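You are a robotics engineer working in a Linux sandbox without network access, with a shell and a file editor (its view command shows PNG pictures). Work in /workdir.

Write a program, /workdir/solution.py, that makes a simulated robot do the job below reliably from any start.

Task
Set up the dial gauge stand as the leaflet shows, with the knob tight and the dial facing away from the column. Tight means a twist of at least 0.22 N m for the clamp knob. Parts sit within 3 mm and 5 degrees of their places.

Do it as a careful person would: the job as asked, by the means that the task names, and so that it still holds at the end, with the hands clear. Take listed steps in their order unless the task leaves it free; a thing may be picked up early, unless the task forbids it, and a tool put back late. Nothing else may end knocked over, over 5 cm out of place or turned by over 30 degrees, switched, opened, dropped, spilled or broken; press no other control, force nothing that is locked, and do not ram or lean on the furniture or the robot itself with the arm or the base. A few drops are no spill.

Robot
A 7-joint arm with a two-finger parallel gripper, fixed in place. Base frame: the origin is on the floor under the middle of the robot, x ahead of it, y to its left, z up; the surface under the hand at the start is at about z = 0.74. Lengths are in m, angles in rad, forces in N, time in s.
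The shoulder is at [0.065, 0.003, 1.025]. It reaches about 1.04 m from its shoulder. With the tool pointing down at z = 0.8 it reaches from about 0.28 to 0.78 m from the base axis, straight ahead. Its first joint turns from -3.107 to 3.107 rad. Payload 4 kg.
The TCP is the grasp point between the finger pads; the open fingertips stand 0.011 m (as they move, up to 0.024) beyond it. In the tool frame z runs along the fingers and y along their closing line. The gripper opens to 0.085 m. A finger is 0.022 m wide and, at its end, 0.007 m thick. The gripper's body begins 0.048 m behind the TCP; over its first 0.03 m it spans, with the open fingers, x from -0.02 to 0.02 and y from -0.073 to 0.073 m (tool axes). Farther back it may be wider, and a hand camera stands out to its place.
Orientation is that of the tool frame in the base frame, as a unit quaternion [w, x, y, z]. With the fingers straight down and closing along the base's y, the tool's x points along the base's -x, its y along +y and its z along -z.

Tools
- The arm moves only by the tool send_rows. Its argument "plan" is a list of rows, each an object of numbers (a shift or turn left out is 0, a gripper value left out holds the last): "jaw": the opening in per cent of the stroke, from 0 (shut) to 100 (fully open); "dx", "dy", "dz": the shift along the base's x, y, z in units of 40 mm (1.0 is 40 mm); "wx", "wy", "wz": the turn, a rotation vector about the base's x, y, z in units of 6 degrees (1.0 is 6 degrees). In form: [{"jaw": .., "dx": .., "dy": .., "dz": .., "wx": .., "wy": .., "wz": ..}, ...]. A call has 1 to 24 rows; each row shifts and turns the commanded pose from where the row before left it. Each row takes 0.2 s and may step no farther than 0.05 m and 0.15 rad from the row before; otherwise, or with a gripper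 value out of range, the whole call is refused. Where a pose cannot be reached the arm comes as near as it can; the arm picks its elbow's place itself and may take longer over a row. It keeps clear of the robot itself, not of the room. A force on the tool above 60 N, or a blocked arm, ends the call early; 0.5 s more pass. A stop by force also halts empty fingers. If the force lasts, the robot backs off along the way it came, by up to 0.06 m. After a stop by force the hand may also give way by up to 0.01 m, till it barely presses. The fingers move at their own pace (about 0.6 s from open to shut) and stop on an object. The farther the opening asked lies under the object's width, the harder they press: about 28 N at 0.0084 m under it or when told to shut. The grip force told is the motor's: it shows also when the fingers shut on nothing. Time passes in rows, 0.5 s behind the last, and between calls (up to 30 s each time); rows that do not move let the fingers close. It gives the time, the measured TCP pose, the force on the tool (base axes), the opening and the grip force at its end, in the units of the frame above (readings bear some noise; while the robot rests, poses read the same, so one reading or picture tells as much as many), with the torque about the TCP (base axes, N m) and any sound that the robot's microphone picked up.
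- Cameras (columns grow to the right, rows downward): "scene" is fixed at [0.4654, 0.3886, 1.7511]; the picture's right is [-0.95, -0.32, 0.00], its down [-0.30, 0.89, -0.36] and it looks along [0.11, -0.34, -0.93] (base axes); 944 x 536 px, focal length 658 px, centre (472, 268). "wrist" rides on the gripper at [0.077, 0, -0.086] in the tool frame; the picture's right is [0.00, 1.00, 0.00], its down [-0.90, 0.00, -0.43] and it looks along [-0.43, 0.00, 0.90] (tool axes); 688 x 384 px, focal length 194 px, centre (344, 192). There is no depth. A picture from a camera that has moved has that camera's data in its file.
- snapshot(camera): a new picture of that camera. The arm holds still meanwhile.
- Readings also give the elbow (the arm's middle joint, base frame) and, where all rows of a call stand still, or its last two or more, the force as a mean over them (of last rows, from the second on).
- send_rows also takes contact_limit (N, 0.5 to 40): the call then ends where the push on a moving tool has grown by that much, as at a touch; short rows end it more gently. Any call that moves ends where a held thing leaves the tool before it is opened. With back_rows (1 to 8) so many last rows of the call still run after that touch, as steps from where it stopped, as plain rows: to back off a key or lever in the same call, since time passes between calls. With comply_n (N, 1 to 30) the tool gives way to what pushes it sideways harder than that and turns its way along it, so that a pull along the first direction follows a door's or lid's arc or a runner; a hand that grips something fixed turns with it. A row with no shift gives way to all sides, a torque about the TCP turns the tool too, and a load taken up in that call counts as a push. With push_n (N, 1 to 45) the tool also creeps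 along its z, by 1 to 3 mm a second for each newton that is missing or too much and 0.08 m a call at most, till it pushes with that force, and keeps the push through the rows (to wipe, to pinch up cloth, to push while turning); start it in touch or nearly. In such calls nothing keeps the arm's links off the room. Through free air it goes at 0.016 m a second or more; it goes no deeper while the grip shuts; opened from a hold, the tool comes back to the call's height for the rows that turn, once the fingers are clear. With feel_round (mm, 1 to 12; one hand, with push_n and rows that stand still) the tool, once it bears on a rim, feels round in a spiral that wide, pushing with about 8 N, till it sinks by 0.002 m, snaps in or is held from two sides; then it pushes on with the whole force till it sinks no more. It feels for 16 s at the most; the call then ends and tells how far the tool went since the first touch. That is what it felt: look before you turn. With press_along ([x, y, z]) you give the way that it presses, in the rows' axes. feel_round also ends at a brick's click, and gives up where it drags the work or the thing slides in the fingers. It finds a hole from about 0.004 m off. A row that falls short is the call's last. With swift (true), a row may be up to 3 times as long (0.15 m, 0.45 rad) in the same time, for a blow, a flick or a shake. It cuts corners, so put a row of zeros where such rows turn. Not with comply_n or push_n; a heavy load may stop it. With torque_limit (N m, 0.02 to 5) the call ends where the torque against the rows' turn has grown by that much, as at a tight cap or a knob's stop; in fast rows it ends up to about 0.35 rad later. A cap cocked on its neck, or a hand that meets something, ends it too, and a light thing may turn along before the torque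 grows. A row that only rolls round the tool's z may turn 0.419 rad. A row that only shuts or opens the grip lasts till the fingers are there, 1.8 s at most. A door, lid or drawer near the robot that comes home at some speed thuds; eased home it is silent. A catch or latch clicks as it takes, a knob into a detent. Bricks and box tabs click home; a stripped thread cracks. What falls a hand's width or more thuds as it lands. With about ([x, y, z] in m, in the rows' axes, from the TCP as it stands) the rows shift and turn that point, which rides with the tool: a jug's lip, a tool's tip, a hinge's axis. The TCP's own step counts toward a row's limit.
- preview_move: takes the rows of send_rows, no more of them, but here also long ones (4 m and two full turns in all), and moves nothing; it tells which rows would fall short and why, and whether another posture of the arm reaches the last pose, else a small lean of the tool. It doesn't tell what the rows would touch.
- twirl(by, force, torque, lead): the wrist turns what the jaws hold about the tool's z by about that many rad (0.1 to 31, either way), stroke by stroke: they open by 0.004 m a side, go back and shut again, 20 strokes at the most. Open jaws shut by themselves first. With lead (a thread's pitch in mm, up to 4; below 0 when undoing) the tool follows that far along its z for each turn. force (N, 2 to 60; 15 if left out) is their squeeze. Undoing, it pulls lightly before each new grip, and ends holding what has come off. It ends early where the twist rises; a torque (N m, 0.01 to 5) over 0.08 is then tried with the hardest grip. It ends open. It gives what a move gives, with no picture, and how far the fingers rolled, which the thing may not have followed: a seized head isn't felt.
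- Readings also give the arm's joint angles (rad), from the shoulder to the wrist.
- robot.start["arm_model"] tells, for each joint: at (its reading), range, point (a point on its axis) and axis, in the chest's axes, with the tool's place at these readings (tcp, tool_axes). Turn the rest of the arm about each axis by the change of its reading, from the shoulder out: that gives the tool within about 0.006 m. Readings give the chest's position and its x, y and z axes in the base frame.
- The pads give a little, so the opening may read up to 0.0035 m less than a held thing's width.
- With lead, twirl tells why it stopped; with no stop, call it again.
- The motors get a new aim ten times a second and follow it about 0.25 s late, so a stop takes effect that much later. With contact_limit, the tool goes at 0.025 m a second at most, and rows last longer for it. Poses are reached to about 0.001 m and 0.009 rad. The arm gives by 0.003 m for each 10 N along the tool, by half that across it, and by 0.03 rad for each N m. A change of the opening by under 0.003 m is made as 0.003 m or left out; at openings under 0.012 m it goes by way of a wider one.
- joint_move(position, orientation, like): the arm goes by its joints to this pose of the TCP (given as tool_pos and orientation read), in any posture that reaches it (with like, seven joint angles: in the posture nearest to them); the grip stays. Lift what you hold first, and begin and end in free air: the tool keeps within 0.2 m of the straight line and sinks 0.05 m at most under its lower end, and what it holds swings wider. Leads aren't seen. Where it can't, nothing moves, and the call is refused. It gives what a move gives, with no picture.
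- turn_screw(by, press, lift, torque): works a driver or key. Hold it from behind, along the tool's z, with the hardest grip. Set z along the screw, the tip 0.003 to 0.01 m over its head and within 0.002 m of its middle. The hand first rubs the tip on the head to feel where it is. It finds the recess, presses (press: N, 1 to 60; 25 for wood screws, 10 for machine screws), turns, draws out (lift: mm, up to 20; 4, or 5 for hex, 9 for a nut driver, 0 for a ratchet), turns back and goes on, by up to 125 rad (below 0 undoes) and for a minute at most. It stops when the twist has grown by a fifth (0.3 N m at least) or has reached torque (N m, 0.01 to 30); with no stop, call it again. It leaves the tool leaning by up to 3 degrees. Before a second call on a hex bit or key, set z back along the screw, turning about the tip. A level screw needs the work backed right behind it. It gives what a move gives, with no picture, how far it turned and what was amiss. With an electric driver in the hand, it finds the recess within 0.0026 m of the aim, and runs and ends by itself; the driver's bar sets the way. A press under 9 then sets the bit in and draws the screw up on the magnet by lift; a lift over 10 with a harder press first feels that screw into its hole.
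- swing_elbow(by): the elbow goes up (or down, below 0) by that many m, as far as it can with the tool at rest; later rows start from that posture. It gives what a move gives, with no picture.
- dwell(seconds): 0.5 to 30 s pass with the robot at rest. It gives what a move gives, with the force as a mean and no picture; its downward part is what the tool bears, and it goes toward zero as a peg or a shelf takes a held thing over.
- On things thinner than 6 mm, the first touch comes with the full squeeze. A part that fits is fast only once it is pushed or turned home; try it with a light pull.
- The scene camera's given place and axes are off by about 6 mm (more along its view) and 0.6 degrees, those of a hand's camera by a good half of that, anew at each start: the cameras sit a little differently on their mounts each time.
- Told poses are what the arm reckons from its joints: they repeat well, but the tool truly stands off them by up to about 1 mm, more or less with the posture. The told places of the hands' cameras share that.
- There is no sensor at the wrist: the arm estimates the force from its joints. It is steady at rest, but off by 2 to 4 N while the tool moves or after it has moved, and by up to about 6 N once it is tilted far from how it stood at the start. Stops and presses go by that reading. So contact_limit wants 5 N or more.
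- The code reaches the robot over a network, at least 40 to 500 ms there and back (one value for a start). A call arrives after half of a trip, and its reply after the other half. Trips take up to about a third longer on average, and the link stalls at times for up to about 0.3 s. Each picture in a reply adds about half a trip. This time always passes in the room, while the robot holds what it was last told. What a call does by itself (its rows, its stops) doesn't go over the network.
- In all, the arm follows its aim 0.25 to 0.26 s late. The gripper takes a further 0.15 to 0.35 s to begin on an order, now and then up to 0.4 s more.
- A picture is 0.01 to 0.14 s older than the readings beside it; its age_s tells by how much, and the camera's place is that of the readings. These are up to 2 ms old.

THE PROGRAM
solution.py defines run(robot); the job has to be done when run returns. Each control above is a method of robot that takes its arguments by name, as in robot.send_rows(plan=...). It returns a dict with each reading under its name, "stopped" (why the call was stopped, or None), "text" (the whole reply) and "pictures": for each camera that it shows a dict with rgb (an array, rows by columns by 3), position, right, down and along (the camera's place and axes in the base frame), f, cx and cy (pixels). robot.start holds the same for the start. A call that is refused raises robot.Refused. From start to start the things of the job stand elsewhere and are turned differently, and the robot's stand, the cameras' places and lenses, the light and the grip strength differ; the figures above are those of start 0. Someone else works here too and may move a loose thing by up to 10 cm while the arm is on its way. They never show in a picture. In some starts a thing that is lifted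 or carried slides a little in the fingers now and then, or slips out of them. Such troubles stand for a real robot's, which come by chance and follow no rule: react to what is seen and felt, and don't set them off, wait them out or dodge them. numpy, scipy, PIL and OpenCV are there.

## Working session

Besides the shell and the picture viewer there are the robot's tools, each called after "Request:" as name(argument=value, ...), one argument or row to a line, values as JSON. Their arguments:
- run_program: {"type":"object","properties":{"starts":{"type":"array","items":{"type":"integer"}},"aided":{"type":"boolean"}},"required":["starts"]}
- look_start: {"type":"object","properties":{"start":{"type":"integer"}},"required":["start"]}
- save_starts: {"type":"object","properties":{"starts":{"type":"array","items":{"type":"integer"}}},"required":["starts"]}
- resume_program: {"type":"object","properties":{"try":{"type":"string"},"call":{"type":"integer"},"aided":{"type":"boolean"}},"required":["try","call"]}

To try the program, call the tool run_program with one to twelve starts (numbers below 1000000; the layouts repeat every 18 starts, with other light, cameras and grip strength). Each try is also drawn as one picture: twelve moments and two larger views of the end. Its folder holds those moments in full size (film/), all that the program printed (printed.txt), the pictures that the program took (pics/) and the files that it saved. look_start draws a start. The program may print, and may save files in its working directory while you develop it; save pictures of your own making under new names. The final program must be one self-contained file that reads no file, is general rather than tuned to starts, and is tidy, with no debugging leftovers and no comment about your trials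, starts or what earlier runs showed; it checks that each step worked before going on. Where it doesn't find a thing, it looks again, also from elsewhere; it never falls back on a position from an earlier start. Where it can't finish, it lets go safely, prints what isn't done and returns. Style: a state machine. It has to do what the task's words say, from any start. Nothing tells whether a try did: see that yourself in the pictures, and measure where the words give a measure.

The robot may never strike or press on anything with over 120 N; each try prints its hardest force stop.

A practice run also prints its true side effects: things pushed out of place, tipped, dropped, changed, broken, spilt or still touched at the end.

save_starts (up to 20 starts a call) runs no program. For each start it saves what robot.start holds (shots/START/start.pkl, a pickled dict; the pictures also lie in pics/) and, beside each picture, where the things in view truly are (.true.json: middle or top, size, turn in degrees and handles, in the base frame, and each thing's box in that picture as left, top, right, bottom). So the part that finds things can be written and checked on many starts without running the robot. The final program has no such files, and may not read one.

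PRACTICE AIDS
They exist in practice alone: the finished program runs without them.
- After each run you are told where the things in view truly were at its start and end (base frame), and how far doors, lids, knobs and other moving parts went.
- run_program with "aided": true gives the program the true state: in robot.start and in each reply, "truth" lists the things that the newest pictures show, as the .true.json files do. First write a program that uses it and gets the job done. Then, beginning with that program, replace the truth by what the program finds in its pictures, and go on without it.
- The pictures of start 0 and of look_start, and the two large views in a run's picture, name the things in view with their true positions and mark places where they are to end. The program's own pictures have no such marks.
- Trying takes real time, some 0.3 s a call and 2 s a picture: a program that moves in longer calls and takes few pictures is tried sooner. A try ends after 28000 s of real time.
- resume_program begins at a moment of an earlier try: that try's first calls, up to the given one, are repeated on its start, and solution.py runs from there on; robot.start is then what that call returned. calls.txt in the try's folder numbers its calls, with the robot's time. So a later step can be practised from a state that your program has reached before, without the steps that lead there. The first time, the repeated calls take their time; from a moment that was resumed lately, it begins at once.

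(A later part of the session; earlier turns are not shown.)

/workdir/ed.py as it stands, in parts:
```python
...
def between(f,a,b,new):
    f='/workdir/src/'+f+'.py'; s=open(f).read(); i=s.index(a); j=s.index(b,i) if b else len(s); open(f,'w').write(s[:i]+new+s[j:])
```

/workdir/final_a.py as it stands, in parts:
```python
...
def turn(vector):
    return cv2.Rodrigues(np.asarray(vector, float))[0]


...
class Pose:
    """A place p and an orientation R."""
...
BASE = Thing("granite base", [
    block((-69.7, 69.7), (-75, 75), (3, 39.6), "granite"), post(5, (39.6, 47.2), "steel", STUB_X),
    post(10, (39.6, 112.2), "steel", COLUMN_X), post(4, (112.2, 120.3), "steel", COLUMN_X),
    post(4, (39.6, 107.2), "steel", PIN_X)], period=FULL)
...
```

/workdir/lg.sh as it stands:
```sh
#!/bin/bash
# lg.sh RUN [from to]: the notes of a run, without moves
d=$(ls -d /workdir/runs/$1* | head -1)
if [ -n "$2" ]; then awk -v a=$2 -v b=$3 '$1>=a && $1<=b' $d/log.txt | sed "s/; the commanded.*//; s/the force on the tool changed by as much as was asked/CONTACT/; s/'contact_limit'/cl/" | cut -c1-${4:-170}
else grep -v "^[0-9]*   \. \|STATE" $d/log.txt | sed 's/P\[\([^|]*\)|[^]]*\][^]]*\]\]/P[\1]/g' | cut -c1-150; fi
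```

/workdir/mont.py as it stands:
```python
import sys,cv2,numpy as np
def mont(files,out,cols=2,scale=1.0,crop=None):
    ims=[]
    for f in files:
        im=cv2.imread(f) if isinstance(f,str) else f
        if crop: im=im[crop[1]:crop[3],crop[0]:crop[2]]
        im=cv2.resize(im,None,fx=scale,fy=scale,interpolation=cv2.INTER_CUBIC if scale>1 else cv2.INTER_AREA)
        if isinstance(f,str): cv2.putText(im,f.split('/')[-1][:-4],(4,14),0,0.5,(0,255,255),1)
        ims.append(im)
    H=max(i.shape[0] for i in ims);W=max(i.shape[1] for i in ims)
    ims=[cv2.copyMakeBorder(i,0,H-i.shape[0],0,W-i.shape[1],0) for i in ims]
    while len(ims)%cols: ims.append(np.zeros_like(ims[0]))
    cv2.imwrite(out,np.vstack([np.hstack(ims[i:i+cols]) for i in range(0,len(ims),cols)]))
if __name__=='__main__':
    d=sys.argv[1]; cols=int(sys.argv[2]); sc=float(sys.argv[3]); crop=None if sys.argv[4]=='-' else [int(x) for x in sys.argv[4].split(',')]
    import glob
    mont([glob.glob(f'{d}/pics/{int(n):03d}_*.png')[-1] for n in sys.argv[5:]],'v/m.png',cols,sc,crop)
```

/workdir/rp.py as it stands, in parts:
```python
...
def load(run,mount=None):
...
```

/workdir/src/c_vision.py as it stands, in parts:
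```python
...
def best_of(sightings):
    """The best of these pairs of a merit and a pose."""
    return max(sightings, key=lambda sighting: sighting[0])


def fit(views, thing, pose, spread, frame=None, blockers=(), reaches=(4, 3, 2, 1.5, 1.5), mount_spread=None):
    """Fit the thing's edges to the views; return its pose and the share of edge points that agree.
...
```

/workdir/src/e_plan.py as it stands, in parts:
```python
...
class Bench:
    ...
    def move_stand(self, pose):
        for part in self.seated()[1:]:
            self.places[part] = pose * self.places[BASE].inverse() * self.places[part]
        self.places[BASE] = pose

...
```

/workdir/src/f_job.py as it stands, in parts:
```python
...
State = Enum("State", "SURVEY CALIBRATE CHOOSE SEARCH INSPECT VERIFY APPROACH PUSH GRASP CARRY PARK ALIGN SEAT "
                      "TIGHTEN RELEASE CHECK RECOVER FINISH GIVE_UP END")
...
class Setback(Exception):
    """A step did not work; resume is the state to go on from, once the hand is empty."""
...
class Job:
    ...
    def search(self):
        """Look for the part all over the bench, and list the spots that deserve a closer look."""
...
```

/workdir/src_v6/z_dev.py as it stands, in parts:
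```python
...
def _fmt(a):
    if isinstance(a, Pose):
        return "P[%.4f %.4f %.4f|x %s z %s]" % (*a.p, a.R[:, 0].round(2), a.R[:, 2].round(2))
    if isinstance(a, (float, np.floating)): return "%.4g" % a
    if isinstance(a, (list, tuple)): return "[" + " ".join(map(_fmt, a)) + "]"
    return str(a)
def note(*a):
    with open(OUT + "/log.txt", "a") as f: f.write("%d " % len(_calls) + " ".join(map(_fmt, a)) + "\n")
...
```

View /workdir/v/m.png

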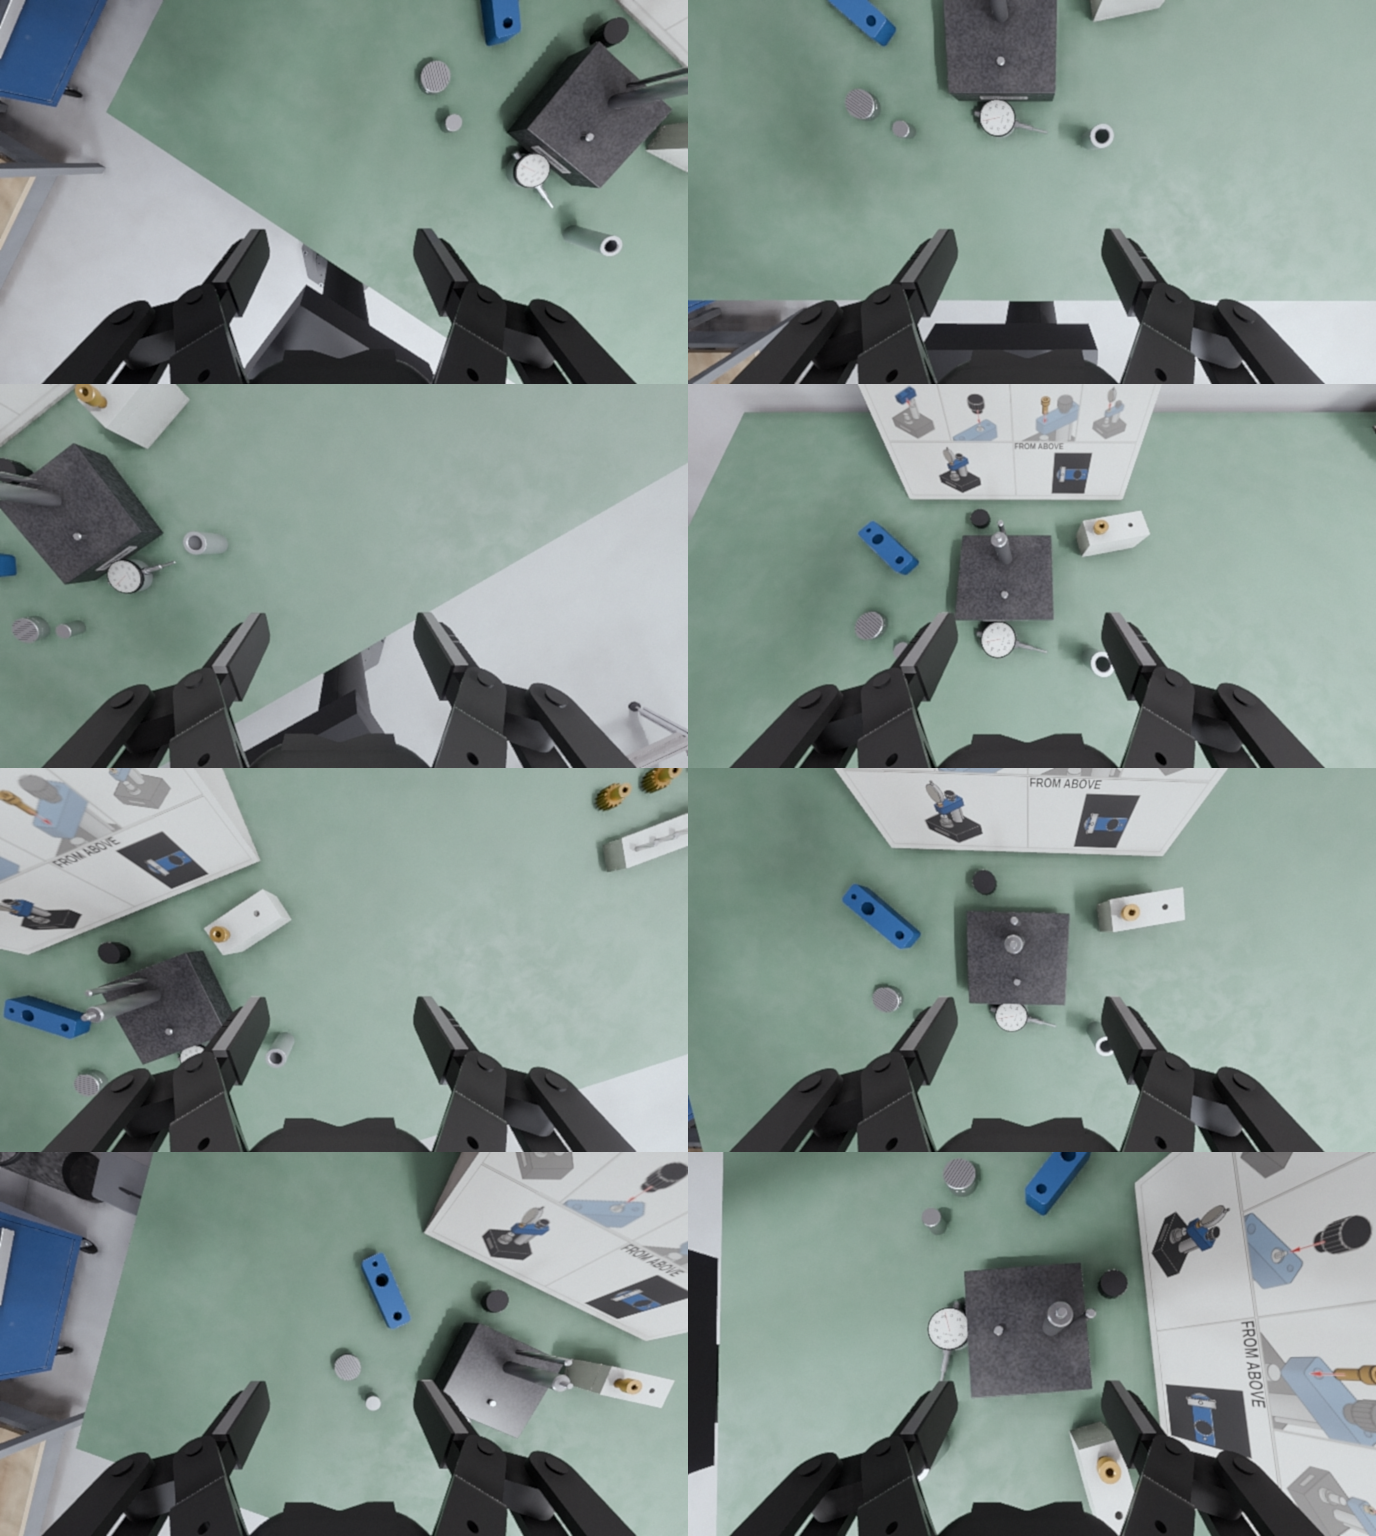

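```bash
cd /workdir; cat rp.py build.py; for d in runs/0{1[5-9],2,3}*; do [ -f $d/log.txt ] && echo $(basename $d) $(grep -m1 -E "^[0-9]+ base " $d/log.txt | sed 's/z \[.*//') '|' $(grep -m1 -E "calibrated" $d/log.txt | sed 's/P\[.*z \[0. 0. 1.\]\]//'); done | cut -c1-200
```

```text
import sys,glob,pickle,json,time,os
from mont import mont
exec(compile(''.join(open(f).read() for f in sorted(glob.glob('/workdir/src/[a-z]_*.py'))),'src','exec'))
OUT='/tmp/rp'; os.makedirs(OUT,exist_ok=True)
def load(run,mount=None):
    s,C=pickle.load(open(glob.glob(f'/workdir/runs/{run}*')[0]+'/rec.pkl','rb'))
    class R: start=s
    a=Arm(R); V={}
    if mount is not None: a.mount=mount
    for n,(name,k,r) in enumerate(C):
        if isinstance(r,str): continue
        if name=='snapshot': V[n+1]=(lambda r=r,t=a.tool,o=a.opening: View(_fat(r)['pictures']['wrist'],a.mount,t,o))
        elif 'tool_pos' in r: a.reading=r
    return a,V,C
def tones_im(v): return (np.dstack([v.tone('blue')+v.tone('black')*.6,v.tone('bench')*.6,v.tone('steel')])*v.free[...,None]*255).clip(0,255).astype(np.uint8)
def rgb_im(v): return np.clip(v.image,0,255).astype(np.uint8)[...,::-1].copy()
import sys,glob,re
mode=sys.argv[1]
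src=''.join(open(f).read() for f in sorted(glob.glob('/workdir/src/[a-y]_*.py')))
if mode=='final':
    src=''.join(l for l in src.splitlines(True) if not re.match(r'\s*(note|draw)\(',l))
else:
    dev=open('/workdir/src/z_dev.py').read()
    if len(sys.argv)>3: dev=dev.replace('REPLAY = None','REPLAY = (%r, %d)'%('/workdir/runs/'+sys.argv[2],int(sys.argv[3])))
    import os
    dev=dev.replace('DROP = {}','DROP = dict(%s)'%os.environ.get('DROP',''))
    src+=dev
    if mode=='exp': src+=open('/workdir/exp.py').read()
    if mode=='replay':
        import os,shutil; shutil.rmtree('/tmp/rp',ignore_errors=True); os.makedirs('/tmp/rp')
        exec(compile(src.replace('OUT = "."','OUT = "/tmp/rp"'),'solution','exec'),globals()); run(None); sys.exit()
open('/workdir/solution.py','w').write(src); compile(src,'s','exec')
015_start16 9 base 0.7515 P[0.7348 0.0917 0.7400|x [1. 0. 0.] | 25 calibrated 0.719 [ 0.84 -3.14 -0.08 -6.23 1.49 4.01] [0.6713 0.1352 0.4851 0.153]
016_start18 9 base 0.8112 P[0.6886 0.0920 0.7400|x [ 1. -0. 0.] | 27 calibrated 0.7346 [ 2.03 -1. -0.42 -7.33 -0.06 -3.47] [0.7248 0.1527 0.5429 0.1487]
016_start20 9 base 0.6698 P[0.6850 -0.0113 0.7400|x [ 1. -0.01 0. ] | 27 calibrated 0.8139 [-2.19 1.05 1.29 4.16 5.49 -4.93] [0.771 0.276 0.5913 0.2679]
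016_start21 9 base 0.8827 P[0.6851 0.1414 0.7400|x [ 1. -0. 0.] | 27 calibrated 0.8163 [ 0.49 -0.27 0.99 0.69 1.51 0.47] [0.78 0.2724 0.5875 0.2661]
016_start22 9 base 0.7372 P[0.6880 0.0388 0.7400|x [1. 0.01 0. ] | 27 calibrated 0.7635 [-2.64 2.4 -1.11 -3.33 2.89 5.57] [0.7486 0.2554 0.5479 0.2494]
016_start24 9 base 0.6611 P[0.6801 0.1418 0.7400|x [1. 0. 0.] | 27 calibrated 0.7919 [ 1.02 -3.86 6.82 0.72 -1.32 6.52] [0.7861 0.1489 0.5616 0.1584]
016_start25 9 base 0.7038 P[0.6811 0.1398 0.7400|x [1. 0. 0.] | 27 calibrated 0.7849 [-3.19 -3.54 3.83 3.34 3.81 1.14] [0.7723 0.197 0.5527 0.203]
016_start26 9 base 0.4769 P[0.6917 0.0380 0.7400|x [ 1. -0. 0.] | 27 calibrated 0.7524 [ -0.99 0.87 9.65 -3.95 -10.02 3.73] [0.7004 0.2117 0.5043 0.209]
016_start27 9 base 0.8375 P[0.6863 0.0411 0.7400|x [1. 0. 0.] | 27 calibrated 0.8069 [ 0.06 1.77 -1.47 -1.62 0.29 -0.14] [0.7762 0.2933 0.6185 0.2799]
017_start26 9 base 0.4769 P[0.6917 0.0380 0.7400|x [ 1. -0. 0.] | 27 calibrated 0.7524 [ -0.99 0.87 9.65 -3.95 -10.02 3.73] [0.7004 0.2117 0.5043 0.209]
018_start26 9 base 0.4769 P[0.6917 0.0380 0.7400|x [ 1. -0. 0.] | 27 calibrated 0.7524 [ -0.99 0.87 9.65 -3.95 -10.02 3.73] [0.7004 0.2117 0.5043 0.209]
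019_start26 9 base 0.4769 P[0.6917 0.0380 0.7400|x [ 1. -0. 0.] | 27 calibrated 0.7524 [ -0.99 0.87 9.65 -3.95 -10.02 3.73] [0.7004 0.2117 0.5043 0.209]
020_start19 9 base 0.7294 P[0.6878 0.0414 0.7400|x [1. 0. 0.] | 27 calibrated 0.7333 [-0.32 1.86 1.45 -1.26 -0.01 0.99] [0.7243 0.1445 0.5281 0.1445]
020_start23 9 base 0.6573 P[0.6818 0.0910 0.7400|x [ 1. -0.02 0. ] | 27 calibrated 0.7358 [ 1.39 -1.99 -4.96 2.88 3.32 3.31] [0.7212 0.2239 0.5413 0.2234]
020_start28 9 base 0.6709 P[0.6800 -0.0111 0.7400|x [1. 0.01 0. ] | 27 calibrated 0.7913 [-2.75 -3.12 -1.52 6.66 -1.7 5.28] [0.7725 0.2229 0.5701 0.2229]
020_start29 9 base 0.742 P[0.6883 0.0396 0.7400|x [ 1. -0. 0.] | 27 calibrated 0.7615 [-0.16 2.05 4.12 -0.17 -2.96 0.47] [0.7745 0.1885 0.5507 0.1821]
020_start30 9 base 0.7455 P[0.6847 0.0383 0.7400|x [ 1. -0. 0.] | 27 calibrated 0.7414 [ 1.12 1.6 -0.9 3.01 -5.28 -4.88] [0.7249 0.1311 0.5007 0.117]
020_start31 9 base 0.548 P[0.6781 -0.0119 0.7400|x [ 1. -0.01 0. ] | 27 calibrated 0.7063 [-0.43 -8.24 -5.33 -3.31 -4.65 -0.94] [0.6751 0.1344 0.5271 0.1304]
020_start32 9 base 0.6713 P[0.6854 0.1463 0.7400|x [1. 0.01 0. ] | 27 calibrated 0.8188 [ 3.43 -0.19 7.24 -0.54 1.81 3.45] [0.8029 0.2141 0.5601 0.2064]
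020_start33 9 base 0.5817 P[0.6839 -0.1616 0.7400|x [ 1. -0.01 0. ] | 27 calibrated 0.7748 [-0.3 -1.17 6. 4.54 0.23 3.58] [0.7496 0.1794 0.5841 0.1848]
020_start35 9 base 0.6999 P[0.6890 0.1397 0.7400|x [1. 0. 0.] | 27 calibrated 0.7255 [ 0.09 1.54 1.89 -5.81 -2.25 1.82] [0.6988 0.2113 0.5637 0.2068]
021_start36 9 base 0.7913 P[0.6899 0.0911 0.7400|x [1. 0.01 0. ] | 27 calibrated 0.7886 [ 1.41 2.7 -3.71 -6.32 0.98 2.58] [0.7521 0.217 0.5485 0.2085]
021_start37 9 base 0.8538 P[0.6846 0.0379 0.7400|x [ 1. -0.01 0. ] | 27 calibrated 0.7951 [-4.93 -0.3 1.52 0.75 7.93 -2.02] [0.7748 0.259 0.5744 0.2738]
021_start38 9 base 0.7012 P[0.6842 -0.0067 0.7400|x [1. 0. 0.] | 27 calibrated 0.7291 [ 2.42 -1.65 0.47 -3.48 0.97 1.12] [0.7318 0.1322 0.5336 0.1332]
021_start39 9 base 0.8845 P[0.6863 0.1389 0.7400|x [ 1. -0. 0.] | 27 calibrated 0.7864 [-1.89 -1.28 -0.6 -5.43 -0.62 1.18] [0.7752 0.2499 0.5467 0.2602]
021_start40 9 base 0.591 P[0.6811 0.0384 0.7400|x [ 1. -0.01 0. ] | 27 calibrated 0.7347 [-0.38 -4.23 -2.39 -3.83 -3.58 -4.35] [0.7124 0.1127 0.5181 0.1109]
021_start41 9 base 0.8717 P[0.6811 0.0869 0.7400|x [1. 0.01 0. ] | 27 calibrated 0.6821 [-0.32 -1.7 -1.48 1.25 -6.58 1.13] [0.6872 0.09721 0.4871 0.1027]
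021_start42 9 base 0.7343 P[0.6902 0.1456 0.7400|x [1. 0.01 0. ] | 27 calibrated 0.8167 [1.66 3.8 6.96 0.01 1.52 3.76] [0.8092 0.2529 0.5997 0.2694]
021_start43 9 base 0.7048 P[0.6848 0.1390 0.7400|x [ 1. -0.01 0. ] | 27 calibrated 0.7185 [-1.93 -2.03 -4.41 -6.17 5.13 2.37] [0.7068 0.1399 0.5075 0.1444]
021_start44 9 base 0.7766 P[0.6866 0.0439 0.7400|x [ 1. -0. 0.] | 27 calibrated 0.7683 [ 1.44 -2.36 0.49 -9.17 5.93 2.15] [0.7459 0.1523 0.5277 0.1559]
021_start45 9 base 0.7838 P[0.6848 0.0402 0.7400|x [ 1. -0.01 0. ] | 27 calibrated 0.7897 [-1.59 -0.44 -2.93 -2.32 2.8 -1.7 ] [0.7744 0.273 0.5969 0.2816]
021_start46 9 base 0.6558 P[0.6861 -0.0153 0.7400|x [ 1. -0. 0.] | 27 calibrated 0.8017 [-3.87 -0.12 -2.63 -3.91 -3.54 -2.19] [0.7681 0.2369 0.5944 0.2328]
021_start47 9 base 0.8463 P[0.6848 0.0414 0.7400|x [1. 0.01 0. ] | 27 calibrated 0.7775 [-0.55 -0.79 3.17 0.97 1.08 -0.15] [0.7562 0.2609 0.5758 0.2562]
022_start38 9 base 0.7173 P[0.6842 -0.0067 0.7400|x [1. 0. 0.] | 27 calibrated 0.7225 [ 2.43 -1.8 0.26 -4.17 1. 1.49] [0.7133 0.1381 0.5187 0.1493]
022_start40 9 base 0.5662 P[0.6814 0.0386 0.7400|x [ 1. -0.01 0. ] | 27 calibrated 0.7276 [-0.26 -4.18 -2.38 -3.69 -3.8 -4.55] [0.7148 0.1073 0.5394 0.1129]
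022_start41 9 base 0.8341 P[0.6810 0.0869 0.7400|x [1. 0. 0.] | 27 calibrated 0.6964 [-0.37 -1.74 -0.97 1.31 -6.65 0.68] [0.7095 0.106 0.5068 0.1163]
022_start42 9 base 0.7558 P[0.6910 0.1470 0.7400|x [1. 0. 0.] | 27 calibrated 0.8126 [1.68 3.96 7.68 0.57 1.49 3.62] [0.8105 0.2675 0.5882 0.2647]
022_start43 9 base 0.7654 P[0.6846 0.1391 0.7400|x [ 1. -0. 0.] | 27 calibrated 0.7183 [-1.98 -2.07 -4.17 -6.31 5.35 2.22] [0.7071 0.1417 0.5107 0.1376]
022_start46 9 base 0.6727 P[0.6859 -0.0152 0.7400|x [1. 0. 0.] | 27 calibrated 0.8087 [-3.77 0.27 -3.11 -3.09 -3.55 -2.24] [0.7807 0.24 0.6033 0.2388]
022_start48 9 base 0.7162 P[0.6825 0.0420 0.7400|x [ 1. -0. 0.] | 27 calibrated 0.8022 [ 1.42 -2.26 -2.75 0. -0.36 -1.9 ] [0.7803 0.2604 0.5833 0.2489]
022_start49 9 base 0.5302 P[0.6880 -0.0106 0.7400|x [-1. -0. 0.] | 27 calibrated 0.7482 [-1.01 2.58 3.44 0.7 1.59 1.82] [0.5496 0.1809 0.6977 0.1827]
022_start50 9 base 0.8433 P[0.6878 0.1370 0.7400|x [ 1. -0.01 0. ] | 27 calibrated 0.8179 [-1.45 2.87 -2.7 -1.08 -2.48 -6.31] [0.7832 0.2316 0.5737 0.223]
022_start51 9 base 0.6765 P[0.6897 -0.1625 0.7400|x [ 1. -0.01 0. ] | 27 calibrated 0.8024 [-1. 2.83 6.07 2.94 7.1 -5.04] [0.7722 0.1901 0.5979 0.2068]
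022_start52 9 base 0.7117 P[0.7390 0.0921 0.7400|x [1. 0. 0.] | 25 calibrated 0.7861 [-2.64 0. 7.07 -1.13 2.88 3.47] [0.7483 0.1745 0.5162 0.2027]
022_start53 9 base 0.7062 P[0.6835 0.1453 0.7400|x [1. 0.01 0. ] | 27 calibrated 0.8149 [ 1.33 -0.09 2.04 5.31 9.43 6.54] [0.7749 0.3241 0.596 0.3045]
023_start54 9 base 0.6849 P[0.6858 0.0877 0.7400|x [ 1. -0. 0.] | 27 calibrated 0.7674 [-0.88 0.39 3.72 -0.61 -4.55 4.35] [0.7461 0.2641 0.5645 0.2551]
023_start55 9 base 0.8274 P[0.6818 0.0409 0.7400|x [1. 0. 0.] | 27 calibrated 0.7799 [-2.29 -1.68 -0.23 3.8 4.56 7.84] [0.748 0.1838 0.5529 0.202]
023_start56 9 base 0.5845 P[0.6859 -0.0026 0.7400|x [ 1. -0. 0.] | 27 calibrated 0.7724 [ 4.31 0.94 -4.48 -1.32 3.03 -3.04] [0.7442 0.2321 0.5234 0.2492]
023_start57 9 base 0.6904 P[0.6872 0.1395 0.7400|x [ 1. -0.02 0. ] | 27 calibrated 0.8087 [-2.13 -0.03 -4.89 -3.45 6.67 -3.37] [0.7791 0.2433 0.5817 0.2459]
023_start58 9 base 0.7253 P[0.6854 0.0449 0.7400|x [1. 0. 0.] | 27 calibrated 0.771 [ 1.98 2.33 -1.98 1.74 8.26 6.87] [0.7327 0.2229 0.5372 0.2195]
023_start59 9 base 0.6184 P[0.6853 0.0870 0.7400|x [1. 0. 0.] | 27 calibrated 0.8255 [-2.88 0.55 6.61 8.94 -3.72 -9.41] [0.7987 0.237 0.5823 0.2344]
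023_start60 9 base 0.7146 P[0.6818 0.1386 0.7400|x [ 1. -0. 0.] | 27 calibrated 0.7672 [-1.32 -2.61 -2.59 -0.65 4.84 -2.33] [0.7435 0.1736 0.533 0.1802]
023_start61 9 base 0.6824 P[0.6883 0.1372 0.7400|x [ 1. -0. 0.] | 27 calibrated 0.727 [-4.55 2.75 -0.99 -1.69 5.42 -3.83] [0.7166 0.1629 0.5397 0.1627]
023_start62 9 base 0.7017 P[0.6868 0.0395 0.7400|x [1. 0. 0.] | 27 calibrated 0.782 [-1.53 -0.41 1.54 -2.62 0.82 2.19] [0.7793 0.2294 0.6126 0.2092]
023_start63 9 base 0.7604 P[0.6872 0.0401 0.7400|x [1. 0. 0.] | 27 calibrated 0.7976 [-0.74 -0.55 1.37 -7.25 0.15 5.08] [0.7826 0.2643 0.5923 0.24]
023_start64 9 base 0.553 P[0.6835 -0.0104 0.7400|x [ 1. -0.01 0. ] | 27 calibrated 0.7609 [-0.99 -0.57 -4.02 -1.33 0.59 -7.5 ] [0.7531 0.1858 0.6135 0.1855]
023_start65 9 base 0.8886 P[0.6843 0.0455 0.7400|x [1. 0. 0.] | 27 calibrated 0.8071 [ 2.74 0.07 -1.65 -1.47 6.56 3.58] [0.777 0.2165 0.5736 0.2151]
024_start66 9 base 0.6946 P[0.6866 0.0467 0.7400|x [ 1. -0. 0.] | 27 calibrated 0.8069 [ 4.68 -0.61 4.37 -2.41 -2.13 5.3 ] [0.7511 0.2151 0.5463 0.2052]
024_start67 9 base 0.5879 P[0.6775 -0.0076 0.7400|x [1. 0. 0.] | 27 calibrated 0.7913 [-0.53 -1.36 -8.01 7.07 1.44 5.25] [0.7453 0.2351 0.5912 0.2208]
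024_start68 9 base 0.6876 P[0.6834 0.1397 0.7400|x [ 1. -0.01 0. ] | 27 calibrated 0.7796 [-1.73 -1.55 4.61 3.32 -2.26 1.68] [0.7211 0.2124 0.569 0.2305]
024_start69 9 base 0.7282 P[0.6863 -0.1650 0.7400|x [1. 0. 0.] | 27 calibrated 0.8095 [-1.26 -1.19 4.08 -3.8 -5.58 -0.6 ] [0.7824 0.2145 0.5353 0.2179]
024_start70 9 base 0.6896 P[0.7379 0.0880 0.7400|x [ 1. -0. 0.] | 25 calibrated 0.8012 [-1.45 0.89 -1.39 -6.12 -3.13 0.28] [0.7828 0.2242 0.5976 0.2365]
024_start71 9 base 0.6095 P[0.6878 0.1410 0.7400|x [ 1. -0. 0.] | 27 calibrated 0.7204 [ 0.94 -0.1 4.13 -4.03 2.72 2.03] [0.6899 0.1354 0.4839 0.134]
024_start72 9 base 0.6476 P[0.6784 0.0852 0.7400|x [ 1. -0. 0.] | 27 calibrated 0.7168 [ 0.77 -3.09 -2.76 6.57 -3.99 -9.09] [0.6609 0.241 0.5205 0.2307]
024_start73 9 base 0.6002 P[0.6871 0.0463 0.7400|x [ 1. -0. 0.] | 27 calibrated 0.7961 [ 3.31 1.23 6.39 3.31 0.54 -0.92] [0.7914 0.225 0.5417 0.2346]
024_start74 9 base 0.4805 P[0.6887 -0.0088 0.7400|x [-1. 0. 0.] | 27 calibrated 0.7885 [-0.14 -0.02 4.14 -3.87 3.16 -0.85] [0.6096 0.242 0.784 0.2381]
024_start75 9 base 0.7686 P[0.6866 0.1417 0.7400|x [1. 0. 0.] | 27 calibrated 0.7664 [-0.36 0.08 2.86 -2.15 -1.42 6.13] [0.7461 0.188 0.5357 0.198]
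024_start76 9 base 0.3883 P[0.6831 0.0429 0.7400|x [ 1. -0. 0.] | 27 calibrated 0.6945 [ 2.08 -2.71 5.74 -1.61 -3.63 3.86] [0.6735 0.1815 0.5429 0.1865]
024_start77 9 base 0.7481 P[0.6881 0.0906 0.7400|x [1. 0. 0.] | 27 calibrated 0.7596 [-1.76 2.09 0.69 -3.38 3.46 -2.35] [0.7347 0.2223 0.5946 0.2223]
025_start38 9 base 0.6866 P[0.6842 -0.0067 0.7400|x [1. 0. 0.] | 27 calibrated 0.7232 [ 2.39 -1.77 0.35 -4. 1.11 1.31] [0.7313 0.1331 0.5256 0.1335]
025_start40 9 base 0.5646 P[0.6810 0.0387 0.7400|x [ 1. -0.01 0. ] | 27 calibrated 0.7366 [-0.28 -4.32 -2.34 -4.01 -3.58 -4.51] [0.7283 0.1208 0.5308 0.1123]
025_start41 9 base 0.761 P[0.6848 0.0866 0.7400|x [ 1. -0. 0.] | 27 calibrated 0.6915 [-0.26 -1.79 -1.29 0.95 -6.78 0.75] [0.7039 0.119 0.5002 0.1327]
025_start46 9 base 0.6441 P[0.6863 -0.0156 0.7400|x [-1. -0. 0.] | 27 calibrated 0.783 [-3.91 0.18 -3.14 -3.41 -3.17 -2.42] [0.6118 0.2421 0.7891 0.2555]
025_start52 9 base 0.6507 P[0.7389 0.0920 0.7400|x [1. 0. 0.] | 25 calibrated 0.8094 [-2.55 0.04 6.75 -1.46 2.92 3.68] [0.7685 0.1913 0.5302 0.205]
025_start78 9 base 0.4802 P[0.6873 0.1432 0.7400|x [1. 0.01 0. ] | 27 calibrated 0.7377 [-0.85 -0.11 6.37 3.55 4.87 1.43] [0.7359 0.1298 0.5278 0.1528]
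025_start79 9 base 0.8203 P[0.6836 0.1351 0.7400|x [ 1. -0.01 0. ] | 27 calibrated 0.7825 [-3.1 -1.95 -1.45 1.07 0.83 -3.7 ] [0.7623 0.2166 0.6016 0.236]
025_start80 9 base 0.9246 P[0.6833 0.0383 0.7400|x [ 1. -0. 0.] | 27 calibrated 0.8177 [-1.6 0.25 0.39 5.5 -0.68 -0.78] [0.7836 0.2475 0.5853 0.2224]
025_start81 9 base 0.6858 P[0.6847 0.0402 0.7400|x [ 1. -0. 0.] | 27 calibrated 0.8599 [-0.73 -1.34 3.93 -3.87 0.62 -1.67] [0.8559 0.2912 0.65 0.2392]
025_start83 9 base 0.8855 P[0.6820 0.0418 0.7400|x [ 1. -0. 0.] | 27 calibrated 0.7938 [-1.29 -2.35 -0.57 2.01 8.68 -0.68] [0.7751 0.2574 0.5783 0.2542]
030_start65 14 base 0.8335 P[0.6839 0.0454 0.7400|x [1. 0. 0.] | 36 calibrated 0.7987 [ 2.91 -0.01 -1.91 -1.72 5.8 3.78] [0.7685 0.2202 0.5573 0.2148]
030_start67 14 base 0.5879 P[0.6794 -0.0081 0.7400|x [ 1. -0.03 0. ] | 37 calibrated 0.771 [-0.52 -1.47 -7.99 7.11 1.63 5.45] [0.7359 0.2415 0.5966 0.1967]
030_start68 14 base 0.6806 P[0.6836 0.1392 0.7400|x [1. 0. 0.] | 37 calibrated 0.7694 [-1.59 -1.44 4.44 3.52 -2.6 1.67] [0.7166 0.2166 0.581 0.2251]
030_start71 14 base 0.5924 P[0.6879 0.1430 0.7400|x [ 1. -0. 0.] | 36 calibrated 0.7362 [ 1.06 0.09 3.86 -3.41 2.61 2.36] [0.6879 0.1422 0.5023 0.1384]
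030_start72 15 base 0.6595 P[0.6782 0.0853 0.7400|x [ 1. -0. 0.] | 37 calibrated 0.7455 [ 0.67 -2.88 -2.94 7.43 -3.74 -8.84] [0.6917 0.239 0.5501 0.2509]
030_start73 13 base 0.569 P[0.6867 0.0466 0.7400|x [1. 0.01 0. ] | 35 calibrated 0.7937 [ 3.14 1.37 6.14 3.47 0.76 -0.54] [0.8035 0.1993 0.5354 0.2141]
030_start74 14 base 0.4782 P[0.6881 -0.0087 0.7400|x [-1. 0. 0.] | 37 calibrated 0.7651 [ 0.01 -0.03 4.04 -4.44 3.06 -0.82] [0.6135 0.2392 0.7615 0.263]
030_start88 13 base 0.7651 P[0.7355 0.0936 0.7400|x [1. 0. 0.] | 33 calibrated 0.7049 [ 1.24 -1. 0.49 -4.69 6.02 4.51] [0.6768 0.1882 0.5182 0.1883]
031_start200 14 base 0.6398 P[0.6890 -0.0096 0.7400|x [ 1. -0. 0.] | 37 calibrated 0.7468 [ 2.24 2.7 -0.2 -4.01 -6.83 -3.83] [0.7334 0.2116 0.5555 0.2088]
031_start201 14 base 0.8932 P[0.6843 0.1378 0.7400|x [1. 0. 0.] | 37 calibrated 0.7919 [-0.92 0.87 1.11 3. -4.11 -2.34] [0.7716 0.2455 0.5643 0.2434]
031_start202 14 base 0.323 P[0.6875 0.0255 0.7400|x [ 0.01 -1. 0. ] | 36 calibrated 0.3197 [ 6.77 -0.86 -7.07 -2.08 -17.19 -14.64] [0.4155 0.1699 0.4277 0.1511]
031_start203 15 base 0.9002 P[0.6859 0.0933 0.7400|x [1. 0. 0.] | 37 calibrated 0.8244 [ 0.76 -0.24 -0.37 -5.35 3.54 2.87] [0.7969 0.284 0.5711 0.2693]
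031_start204 14 base 0.8981 P[0.6891 0.1454 0.7400|x [1. 0. 0.] | 37 calibrated 0.8424 [ 0.6 3.02 1.58 -0.34 4.63 3.16] [0.8106 0.2421 0.5576 0.2522]
031_start205 14 base 0.8068 P[0.6865 0.1446 0.7400|x [1. 0.01 0. ] | 36 calibrated 0.7395 [1.73 2.47 1.43 1.84 1.93 1.05] [0.7591 0.207 0.5601 0.203]
031_start206 14 base 0.8227 P[0.6883 0.0385 0.7400|x [1. 0. 0.] | 36 calibrated 0.7861 [-2.68 2.11 0.45 -1.24 -1.36 -2.56] [0.7557 0.2339 0.5479 0.2188]
031_start207 14 base 0.7708 P[0.6841 0.0435 0.7400|x [ 1. -0. 0.] | 36 calibrated 0.7368 [ 3.17 -2.68 2.45 -2.31 1.28 -3.13] [0.7195 0.1805 0.539 0.191]
031_start208 14 base 0.4644 P[0.6897 -0.0072 0.7400|x [-1. 0.01 0. ] | 37 calibrated 0.7111 [ 3.15 3.44 6.99 3.22 -5.97 2.63] [0.4971 0.1251 0.7212 0.1154]
031_start209 14 base 0.7692 P[0.6856 0.0389 0.7400|x [ 1. -0.01 0. ] | 36 calibrated 0.7859 [-1.34 -0.64 -3.53 -4.54 0.25 3.11] [0.7581 0.188 0.6178 0.1902]
```

```bash
cd /workdir; cp -r src src_v7; cat ed.py; grep -h calibrated runs/02[2-9]*/log.txt runs/03*/log.txt | awk '$1>60{print $3}' | sort -n | tr '\n' ' '
python - <<'E'
from ed import *
between('f_job.py','''        base, _ = fit(self.views, stand, self.places[BASE], [0.01, 0.01, 0.01, 0, 0, 0.05],''','''        bench.move_stand(base)
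        bench.level''','''        fits = []
        for quarter in range(4):            # the base is nearly square, so each turn of it gets a fit of its own
            self.arm.mount[:] = 0
            base, _ = fit(self.views, stand, self.places[BASE] * Pose(R=turn(quarter * np.pi / 2 * Z)),
                          [0.01, 0.01, 0.01, 0, 0, 0.05], reaches=(12, 10, 8, 6, 4, 3),
                          mount_spread=[0.004] * 3 + [0.008] * 3)
            base, share = fit(self.views, stand, base, [0.003, 0.003, 0.003, 0, 0, 0.02],
                              mount_spread=[0.002] * 3 + [0.006] * 3)
            fits.append((share, base, self.arm.mount.copy()))
        share, base, self.arm.mount[:] = best_of(fits)
        note("calibrated", share, base, self.arm.mount * 1000, [each[0] for each in fits])
        if share < 0.45:
            raise Setback("the base does not look as it should", State.SURVEY)
''')
E
sed -n '/def calibrate/,/def left_to_do/p' src/f_job.py
```

```text
def sub(f,a,b,c=1):
    f='/workdir/src/'+f+'.py'; s=open(f).read(); assert a in s,(f,a); open(f,'w').write(s.replace(a,b) if c==0 else s.replace(a,b,c))
def between(f,a,b,new):
    f='/workdir/src/'+f+'.py'; s=open(f).read(); i=s.index(a); j=s.index(b,i) if b else len(s); open(f,'w').write(s[:i]+new+s[j:])
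0.07142 0.3147 0.3179 0.6282 0.692 0.7236 0.7247 0.7266 0.7579 0.7652 0.7722 0.7732 0.7766     def calibrate(self):
        """Learn how the camera sits on its mount from the base, seen from several sides; find the parts."""
        bench, stand = self.bench, self.bench.stand()
        middle = self.places[BASE]((stand.skin[:, 2].max() - 0.04) * Z)
        axes = [hand_axes(*way) for way in ((1.5, 0.5), (1.5, 0), (0, 0), (0, 0.5), (-1.5, 0), (-1.5, 0.5))]
        views = self.look_from(Pose(middle - 0.09 * each[:, 2], each) for each in axes)
        self.views += views
        base, _ = fit(self.views, stand, self.places[BASE], [0.01, 0.01, 0.01, 0, 0, 0.05],
                      reaches=(12, 10, 8, 6, 4, 3), mount_spread=[0.004] * 3 + [0.008] * 3)
        turns = [fit(views or self.views, stand, base * Pose(R=turn(quarter * np.pi / 2 * Z)),
                     [0.001, 0.001, 0, 0, 0, 0.01], reaches=(3, 2)) for quarter in range(4)]
        base, share = fit(self.views, stand, max(turns, key=lambda entry: entry[1])[0],
                          [0.003, 0.003, 0.003, 0, 0, 0.02], mount_spread=[0.002] * 3 + [0.006] * 3)
        note("calibrated", share, base, self.arm.mount * 1000, [each[1] for each in turns])
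        if share < 0.3:
            raise Setback("the base does not look as it should", State.SURVEY)
        bench.move_stand(base)
        bench.level = base.p[2]
        self.locate_leaflet()
        missing = self.part and not self.find(self.part, self.views, *WORK_AREA, 0.25)
        self.find_others(self.views, *WORK_AREA)
        return State.SEARCH if missing else State.CHOOSE

    def left_to_do(self):Traceback (most recent call last):
  File "<stdin>", line 2, in <module>
  File "/workdir/ed.py", line 4, in between
    f='/workdir/src/'+f+'.py'; s=open(f).read(); i=s.index(a); j=s.index(b,i) if b else len(s); open(f,'w').write(s[:i]+new+s[j:])
                                 ~~~~^^^
FileNotFoundError: [Errno 2] No such file or directory: '/workdir/src/f_job.py.py'
```

```bash
cd /workdir; python - <<'E'
from ed import *
between('f_job','''        base, _ = fit(self.views, stand, self.places[BASE], [0.01, 0.01, 0.01, 0, 0, 0.05],''','''        bench.move_stand(base)
        bench.level''','''        fits = []
        for quarter in range(4):            # the base is nearly square, so each turn of it gets a fit of its own
            self.arm.mount[:] = 0
            base, _ = fit(self.views, stand, self.places[BASE] * Pose(R=turn(quarter * np.pi / 2 * Z)),
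                          [0.01, 0.01, 0.01, 0, 0, 0.05], reaches=(12, 10, 8, 6, 4, 3),
                          mount_spread=[0.004] * 3 + [0.008] * 3)
            base, share = fit(self.views, stand, base, [0.003, 0.003, 0.003, 0, 0, 0.02],
                              mount_spread=[0.002] * 3 + [0.006] * 3)
            fits.append((share, base, self.arm.mount.copy()))
        share, base, self.arm.mount[:] = best_of(fits)
        note("calibrated", share, base, self.arm.mount * 1000, [each[0] for each in fits])
        if share < 0.45:
            raise Setback("the base does not look as it should", State.SURVEY)
''')
E
cat > t_cal.py <<'E'
from rp import *
import re
for run in sys.argv[1:]:
    d=glob.glob(f'/workdir/runs/{run}*')[0]
    L=open(d+'/log.txt').read()
    n=int(re.search(r'^(\d+) calibrated',L,re.M)[1])
    m=re.search(r'^\d+ base \S+ P\[(\S+) (\S+) (\S+)\|x \[ *(\S+) +(\S+)',L,re.M); v=list(map(float,m.groups()))
    first=Pose(v[:3],turn(np.arctan2(v[4],v[3])*Z))
    a,V,C=load(run); views=[V[k]() for k in V if k<=n]
    truth=[t for t in pickle.load(open(d+'/rec.pkl','rb'))[0].get('truth',[]) if t['name']=='granite base']
    t=time.time(); fits=[]
    for q in range(4):
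        a.mount[:]=0
        base,_=fit(views,BASE,first*Pose(R=turn(q*np.pi/2*Z)),[0.01,0.01,0.01,0,0,0.05],reaches=(12,10,8,6,4,3),mount_spread=[0.004]*3+[0.008]*3)
        base,share=fit(views,BASE,base,[0.003]*3+[0,0,0.02],mount_spread=[0.002]*3+[0.006]*3)
        fits.append((share,base,a.mount.copy()))
    s,b,mo=best_of(fits)
    print(run,_fmt([f[0] for f in fits]),_fmt(b)[:44],mo*1000,truth and truth[0]['centre'],'%.1fs'%(time.time()-t),flush=True)
E
python t_cal.py 031_start202 031_start208 030_start74 024_start76 025_start78 016_start26 025_start41 022_start49
```

```text
Traceback (most recent call last):
  File "/workdir/t_cal.py", line 18, in <module>
    print(run,_fmt([f[0] for f in fits]),_fmt(b)[:44],mo*1000,truth and truth[0]['centre'],'%.1fs'%(time.time()-t),flush=True)
              ^^^^
NameError: name '_fmt' is not defined
```

```bash
cd /workdir; sed -i 's/^from rp import \*/from rp import *\nfrom rp import _fmt/' t_cal.py; python t_cal.py 031_start202 031_start208 030_start74 024_start76 025_start78 016_start26 025_start41 022_start49
```

```text
031_start202 [0.3128 0.6988 0.3197 0.3196] P[0.6847 0.0403 0.7393|x [1. 0. 0.] z [0. 0. [ 1.65 -0.18  7.59  3.1   0.53  4.84] [] 4.1s
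031_start208 [0.4769 0.2881 0.7103 0.2998] P[0.6852 -0.0098 0.7394|x [ 1. -0.  0.] z [0 [ 3.14  3.45  7.    3.26 -5.94  2.68] [] 3.7s
030_start74 [0.601 0.4029 0.7658 0.4132] P[0.6852 -0.0098 0.7397|x [1. 0. 0.] z [0. 0 [ 0.01 -0.02  4.05 -4.41  3.06 -0.81] [] 4.1s
024_start76 [0.6969 0.3021 0.5077 0.3353] P[0.6849 0.0399 0.7396|x [ 1. -0.  0.] z [0. [ 2.08 -2.71  5.74 -1.6  -3.63  3.86] [] 4.1s
025_start78 [0.7382 0.2875 0.5193 0.3198] P[0.6849 0.1405 0.7401|x [1. 0. 0.] z [0. 0. [-0.85 -0.1   6.36  3.57  4.88  1.46] [] 3.3s
016_start26 [0.7508 0.4388 0.5406 0.3857] P[0.6856 0.0383 0.7402|x [ 1. -0.  0.] z [0. [ -0.99   0.87   9.65  -3.94 -10.02   3.74] [] 3.7s
025_start41 [0.6957 0.2804 0.4795 0.2726] P[0.6844 0.0905 0.7397|x [ 1. -0.  0.] z [0. [-0.24 -1.8  -1.3   0.91 -6.83  0.73] [] 3.3s
022_start49 [0.5223 0.3541 0.7466 0.3632] P[0.6845 -0.0096 0.7390|x [1. 0. 0.] z [0. 0 [-1.01  2.6   3.43  0.76  1.59  1.85] [] 4.7s
```

```bash
cd /workdir; ./lg.sh 031_start200 60 96 200; cat crop.py; python crop.py "031_start200:42:0.679,0.184,0.75" "031_start200:79,83:0.6856,0.1194,0.75" "031_start200:88,154:0.653,-0.01,0.81" "031_start200:228,234:0.653,-0.01,0.79"; grep -n "anvil" runs/031_start200/printed.txt | head
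```

```text
60   . send_rows 1x[-1.1  0.3  0. ]  [0.6771 0.1834 0.7844] F [0.7 0.3 0.7] w 0.0564 0.1 t 138.3 
61   . send_rows 7x[  0.    0.  -20.4] {cl: 8} [0.6775 0.1836 0.7643] F [-1.9 0.7 2.2] w 0.0564 0 t 140.3 
62   . send_rows 1x[0 0 0]  [0.6775 0.1834 0.7644] F [-1.5 0.9 1.8] w 0.044 40.7 t 142 
63 grasped 0.5908 0.044 [ 0.37 -0.55 -0.06] [ 0.24 -0.08 -0.17]
64   . send_rows 4x[ 0.  0. 25.]  [0.6767 0.1836 0.7892] F [-1 0.9 -4.1] w 0.044 39.5 t 143.7 
64 STATE CARRY grooved anvil
65   . send_rows 3x[ 0.  0. 50.]  [0.6764 0.1833 0.8391] F [-0.3 0.5 -3.2] w 0.044 39.5 t 145.3 
66   . joint_move   [0.6653 0.0282 0.8465] F [-2.1 -1.9 -0.2] w 0.008 3.3 t 146.8 the held thing left the tool
66 SETBACK it is not in the fingers
66 STATE RECOVER grooved anvil
67   . send_rows 1x[0 0 0]  [0.6653 0.0343 0.8467] F [-1.4 1.4 -0.8] w 0.0564 0 t 148.3 
68   . send_rows 3x[-0.  -0.1 20. ]  [0.6658 0.0342 0.8671] F [-1.6 0.6 -1.8] w 0.0564 0.2 t 149.5 
68 STATE INSPECT grooved anvil
69   . send_rows 1x[0 0 0]  [0.6657 0.0342 0.8669] F [-1.5 0.6 -1.8] w 0.0852 0.1 t 150.7 
70   . send_rows 2x[ 0.  0. 35.]  [0.6657 0.0343 0.902] F [-0.8 1.2 -1.9] w 0.0852 0.1 t 152.1 
71   . joint_move   [0.6658 0.0285 0.8844] F [-0.6 1.1 -0.1] w 0.0852 0 t 157.1 
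73   . joint_move   [0.6659 0.0281 0.9043] F [-0.8 0 -0.7] w 0.0852 0 t 167.2 
74   . send_rows 1x[  0.   0. -20.] {cl: 10} [0.6658 0.0283 0.8845] F [-1.1 0.2 2.3] w 0.0852 0.1 t 168.6 
75 on seat grooved anvil 0.2295 [0.   0.   5.25] [0. 0. 0.]
75 sight grooved anvil 0.9743 P[0.6856 0.1194 0.7395|x [1. 0. 0.] z [0. 0. 1.]] [0.9743 0 0.2228 0.4282 0.299 0 0.9147 0 0.1463 0.2295]
75 STATE CHOOSE grooved anvil
75 STATE APPROACH grooved anvil
75 plan fit 0.009048 P[0.6856 0.1194 0.7645|x [0.97 0.26 0.  ] z [ 0.  0. -1.]] P[0.6529 -0.0096 0.8045|x [1. 0. 0.] z [ 0.  0. -1.]]
76   . send_rows 1x[0 0 0]  [0.6658 0.0283 0.8849] F [-1 0.2 2.3] w 0.0564 0.2 t 173 
77   . joint_move   [0.6853 0.1193 0.8342] F [-0.4 0 -0.8] w 0.0564 0 t 178.8 
78   . send_rows 3x[  0.   0. -50.] {cl: 10} [0.6855 0.1192 0.7844] F [-0.6 1.4 1.2] w 0.0564 0 t 181.4 
79 hover 0.6115 1.489 [-1.46 -0.31  0.  ] 0
79 STATE GRASP grooved anvil
80   . send_rows 1x[-1.5 -0.3  0. ]  [0.6846 0.1195 0.7852] F [1 1.2 0.1] w 0.0564 0 t 182.5 
81   . send_rows 7x[  0.    0.  -20.4] {cl: 8} [0.6841 0.1187 0.7647] F [-0.2 0.4 1.9] w 0.0564 0 t 184.6 
82   . send_rows 1x[0 0 0]  [0.6843 0.1191 0.7644] F [-0.2 -0.5 0.7] w 0.044 39.8 t 186.3 
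83 grasped 0.5469 0.044 [ 1.1  -0.35 -0.06] [ 0.24 -0.08  0.18]
84   . send_rows 4x[ 0.  0. 25.]  [0.6836 0.1192 0.789] F [-0.1 1.3 -3.5] w 0.044 39.9 t 188 
84 STATE CARRY grooved anvil
85   . send_rows 3x[ 0.  0. 50.]  [0.6839 0.1193 0.8395] F [-0.8 -0.1 -2.3] w 0.044 39.5 t 189.7 
86   . joint_move   [0.6515 -0.0102 0.8488] F [-0.9 2.2 -1.3] w 0.044 39.8 t 191.1 
87   . send_rows 1x[  0.   0. -20.] {cl: 10} [0.6517 -0.0101 0.8283] F [0.4 0.6 -0.4] w 0.044 40.1 t 192.5 
87 STATE ALIGN grooved anvil
88 held 0.8834 0.882 0.5386 [-0.4   0.03 -0.36] [0. 0. 0.]
88 stand 0.6515 [0.19 0.16 0.  ] -0.16
88 align [-0.08 -0.1  24.  ] [0.   0.   0.06]
89   . send_rows 4x[ 0.1  0.1 -9. ] {cl: 8} [0.6522 -0.01 0.8191] F [-0.1 -0.8 -0.6] w 0.044 40.2 t 194.2 
89 STATE SEAT grooved anvil
90   . send_rows 16x[  0.    0.  -18.7] {cl: 7} [0.6518 -0.0097 0.8126] F [-0.8 0.1 1.3] w 0.044 39.6 t 196.8 stopped in row 10: CONTACT
90 seating 8.196 [-0.8  0.1  1.3] [-0.03 -0.18 0.04]
91   . send_rows 15x[ -0.1   0.  -14.2] {cl: 16} [0.6518 -0.0097 0.8125] F [-0.6 0 1.9] w 0.044 39.9 t 200.1 stopped in row 13: CONTACT
91 seating 8.096 [-0.6  0.   1.9] [-0.04 -0.11 0.02]
92   . send_rows 6x[0 0 0] {'push_n': 12, 'feel_round': 3, 'press_along': [0, 0, -1]} [0.655 -0.0092 0.8124] F [-1.2 3.3 4.8] w 0.044 39.7 t 217.3 
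93   . send_rows 15x[  0.   0. -14.] {cl: 16} [0.6547 -0.01 0.8119] F [-1.9 2.2 1.4] w 0.0436 39.6 t 220.6 stopped in row 14: CONTACT
93 seating 7.507 [-1.9  2.2  1.4] [-0.26 -0.22 0.04]
94   . send_rows 6x[0 0 0] {'push_n': 12, 'feel_round': 6, 'press_along': [0, 0, -1]} [0.6476 -0.0083 0.8122] F [0 -2.2 5.3] w 0.0436 39.8 t 237.8 
95   . send_rows 14x[  0.    0.  -13.8] {cl: 16} [0.6466 -0.0081 0.8117] F [0.2 -0.8 0.5] w 0.0436 39.5 t 240.8 stopped in row 12: CONTACT
95 seated 7.309 [ 0.2 -0.8  0.5]
95 SETBACK it does not go home
95 STATE RECOVER grooved anvil
96   . send_rows 5x[ 0.   0.  16.7] {cl: 15} [0.646 -0.0063 0.8275] F [-0.9 -0.3 -3.6] w 0.0436 39.8 t 242.4 
96 STATE CARRY grooved anvil
from rp import *
import re
def calib(run):
    l=[x for x in open(glob.glob(f'/workdir/runs/{run}*')[0]+'/log.txt') if 'calibrated' in x][0]
    m=np.array([float(x) for x in re.findall(r'\]\] \[([^\]]*)\]',l)[0].split()])/1000
    return m,np.array([float(x) for x in re.findall(r'P\[([^|]*)\|',l)[0].split()])
def crop(v,p,r=0.06,size=320,im=None):
    c=v.pixels(np.array(p)); k=r*v.focal/norm(p-v.camera.p); s=size/(2*k)
    M=np.array([[s,0,size/2-s*c[0]],[0,s,size/2-s*c[1]]])
    return cv2.warpAffine(rgb_im(v) if im is None else im,M,(size,size),flags=cv2.INTER_CUBIC)
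if __name__=='__main__':
    ims=[]
    for spec in sys.argv[1:]:
        run,ns,p=spec.split(':'); a,V,C=load(run,calib(run)[0]); p=np.array(eval(p))
        for n in eval(ns+','):
            n=max(k for k in V if k<=n); im=crop(V[n](),p[:3],*p[3:]); cv2.putText(im,f'{run} {n}',(4,14),0,0.5,(0,255,255),1); ims.append(im)
    mont(ims,'/workdir/v/m.png',min(5,len(ims)))
1:Setback with the grooved anvil: it is not in the fingers.
2:Setback with the grooved anvil: it is not in the fingers.
3:Setback with the grooved anvil: it does not go home.
4:Setback with the grooved anvil: it does not go home.
5:Setback with the grooved anvil: it does not go home.
6:Not done: grooved anvil, setting cylinder, height sleeve, gauge bracket, clamp knob, flanged bush, dial gauge. Last trouble: it does not go home.
```

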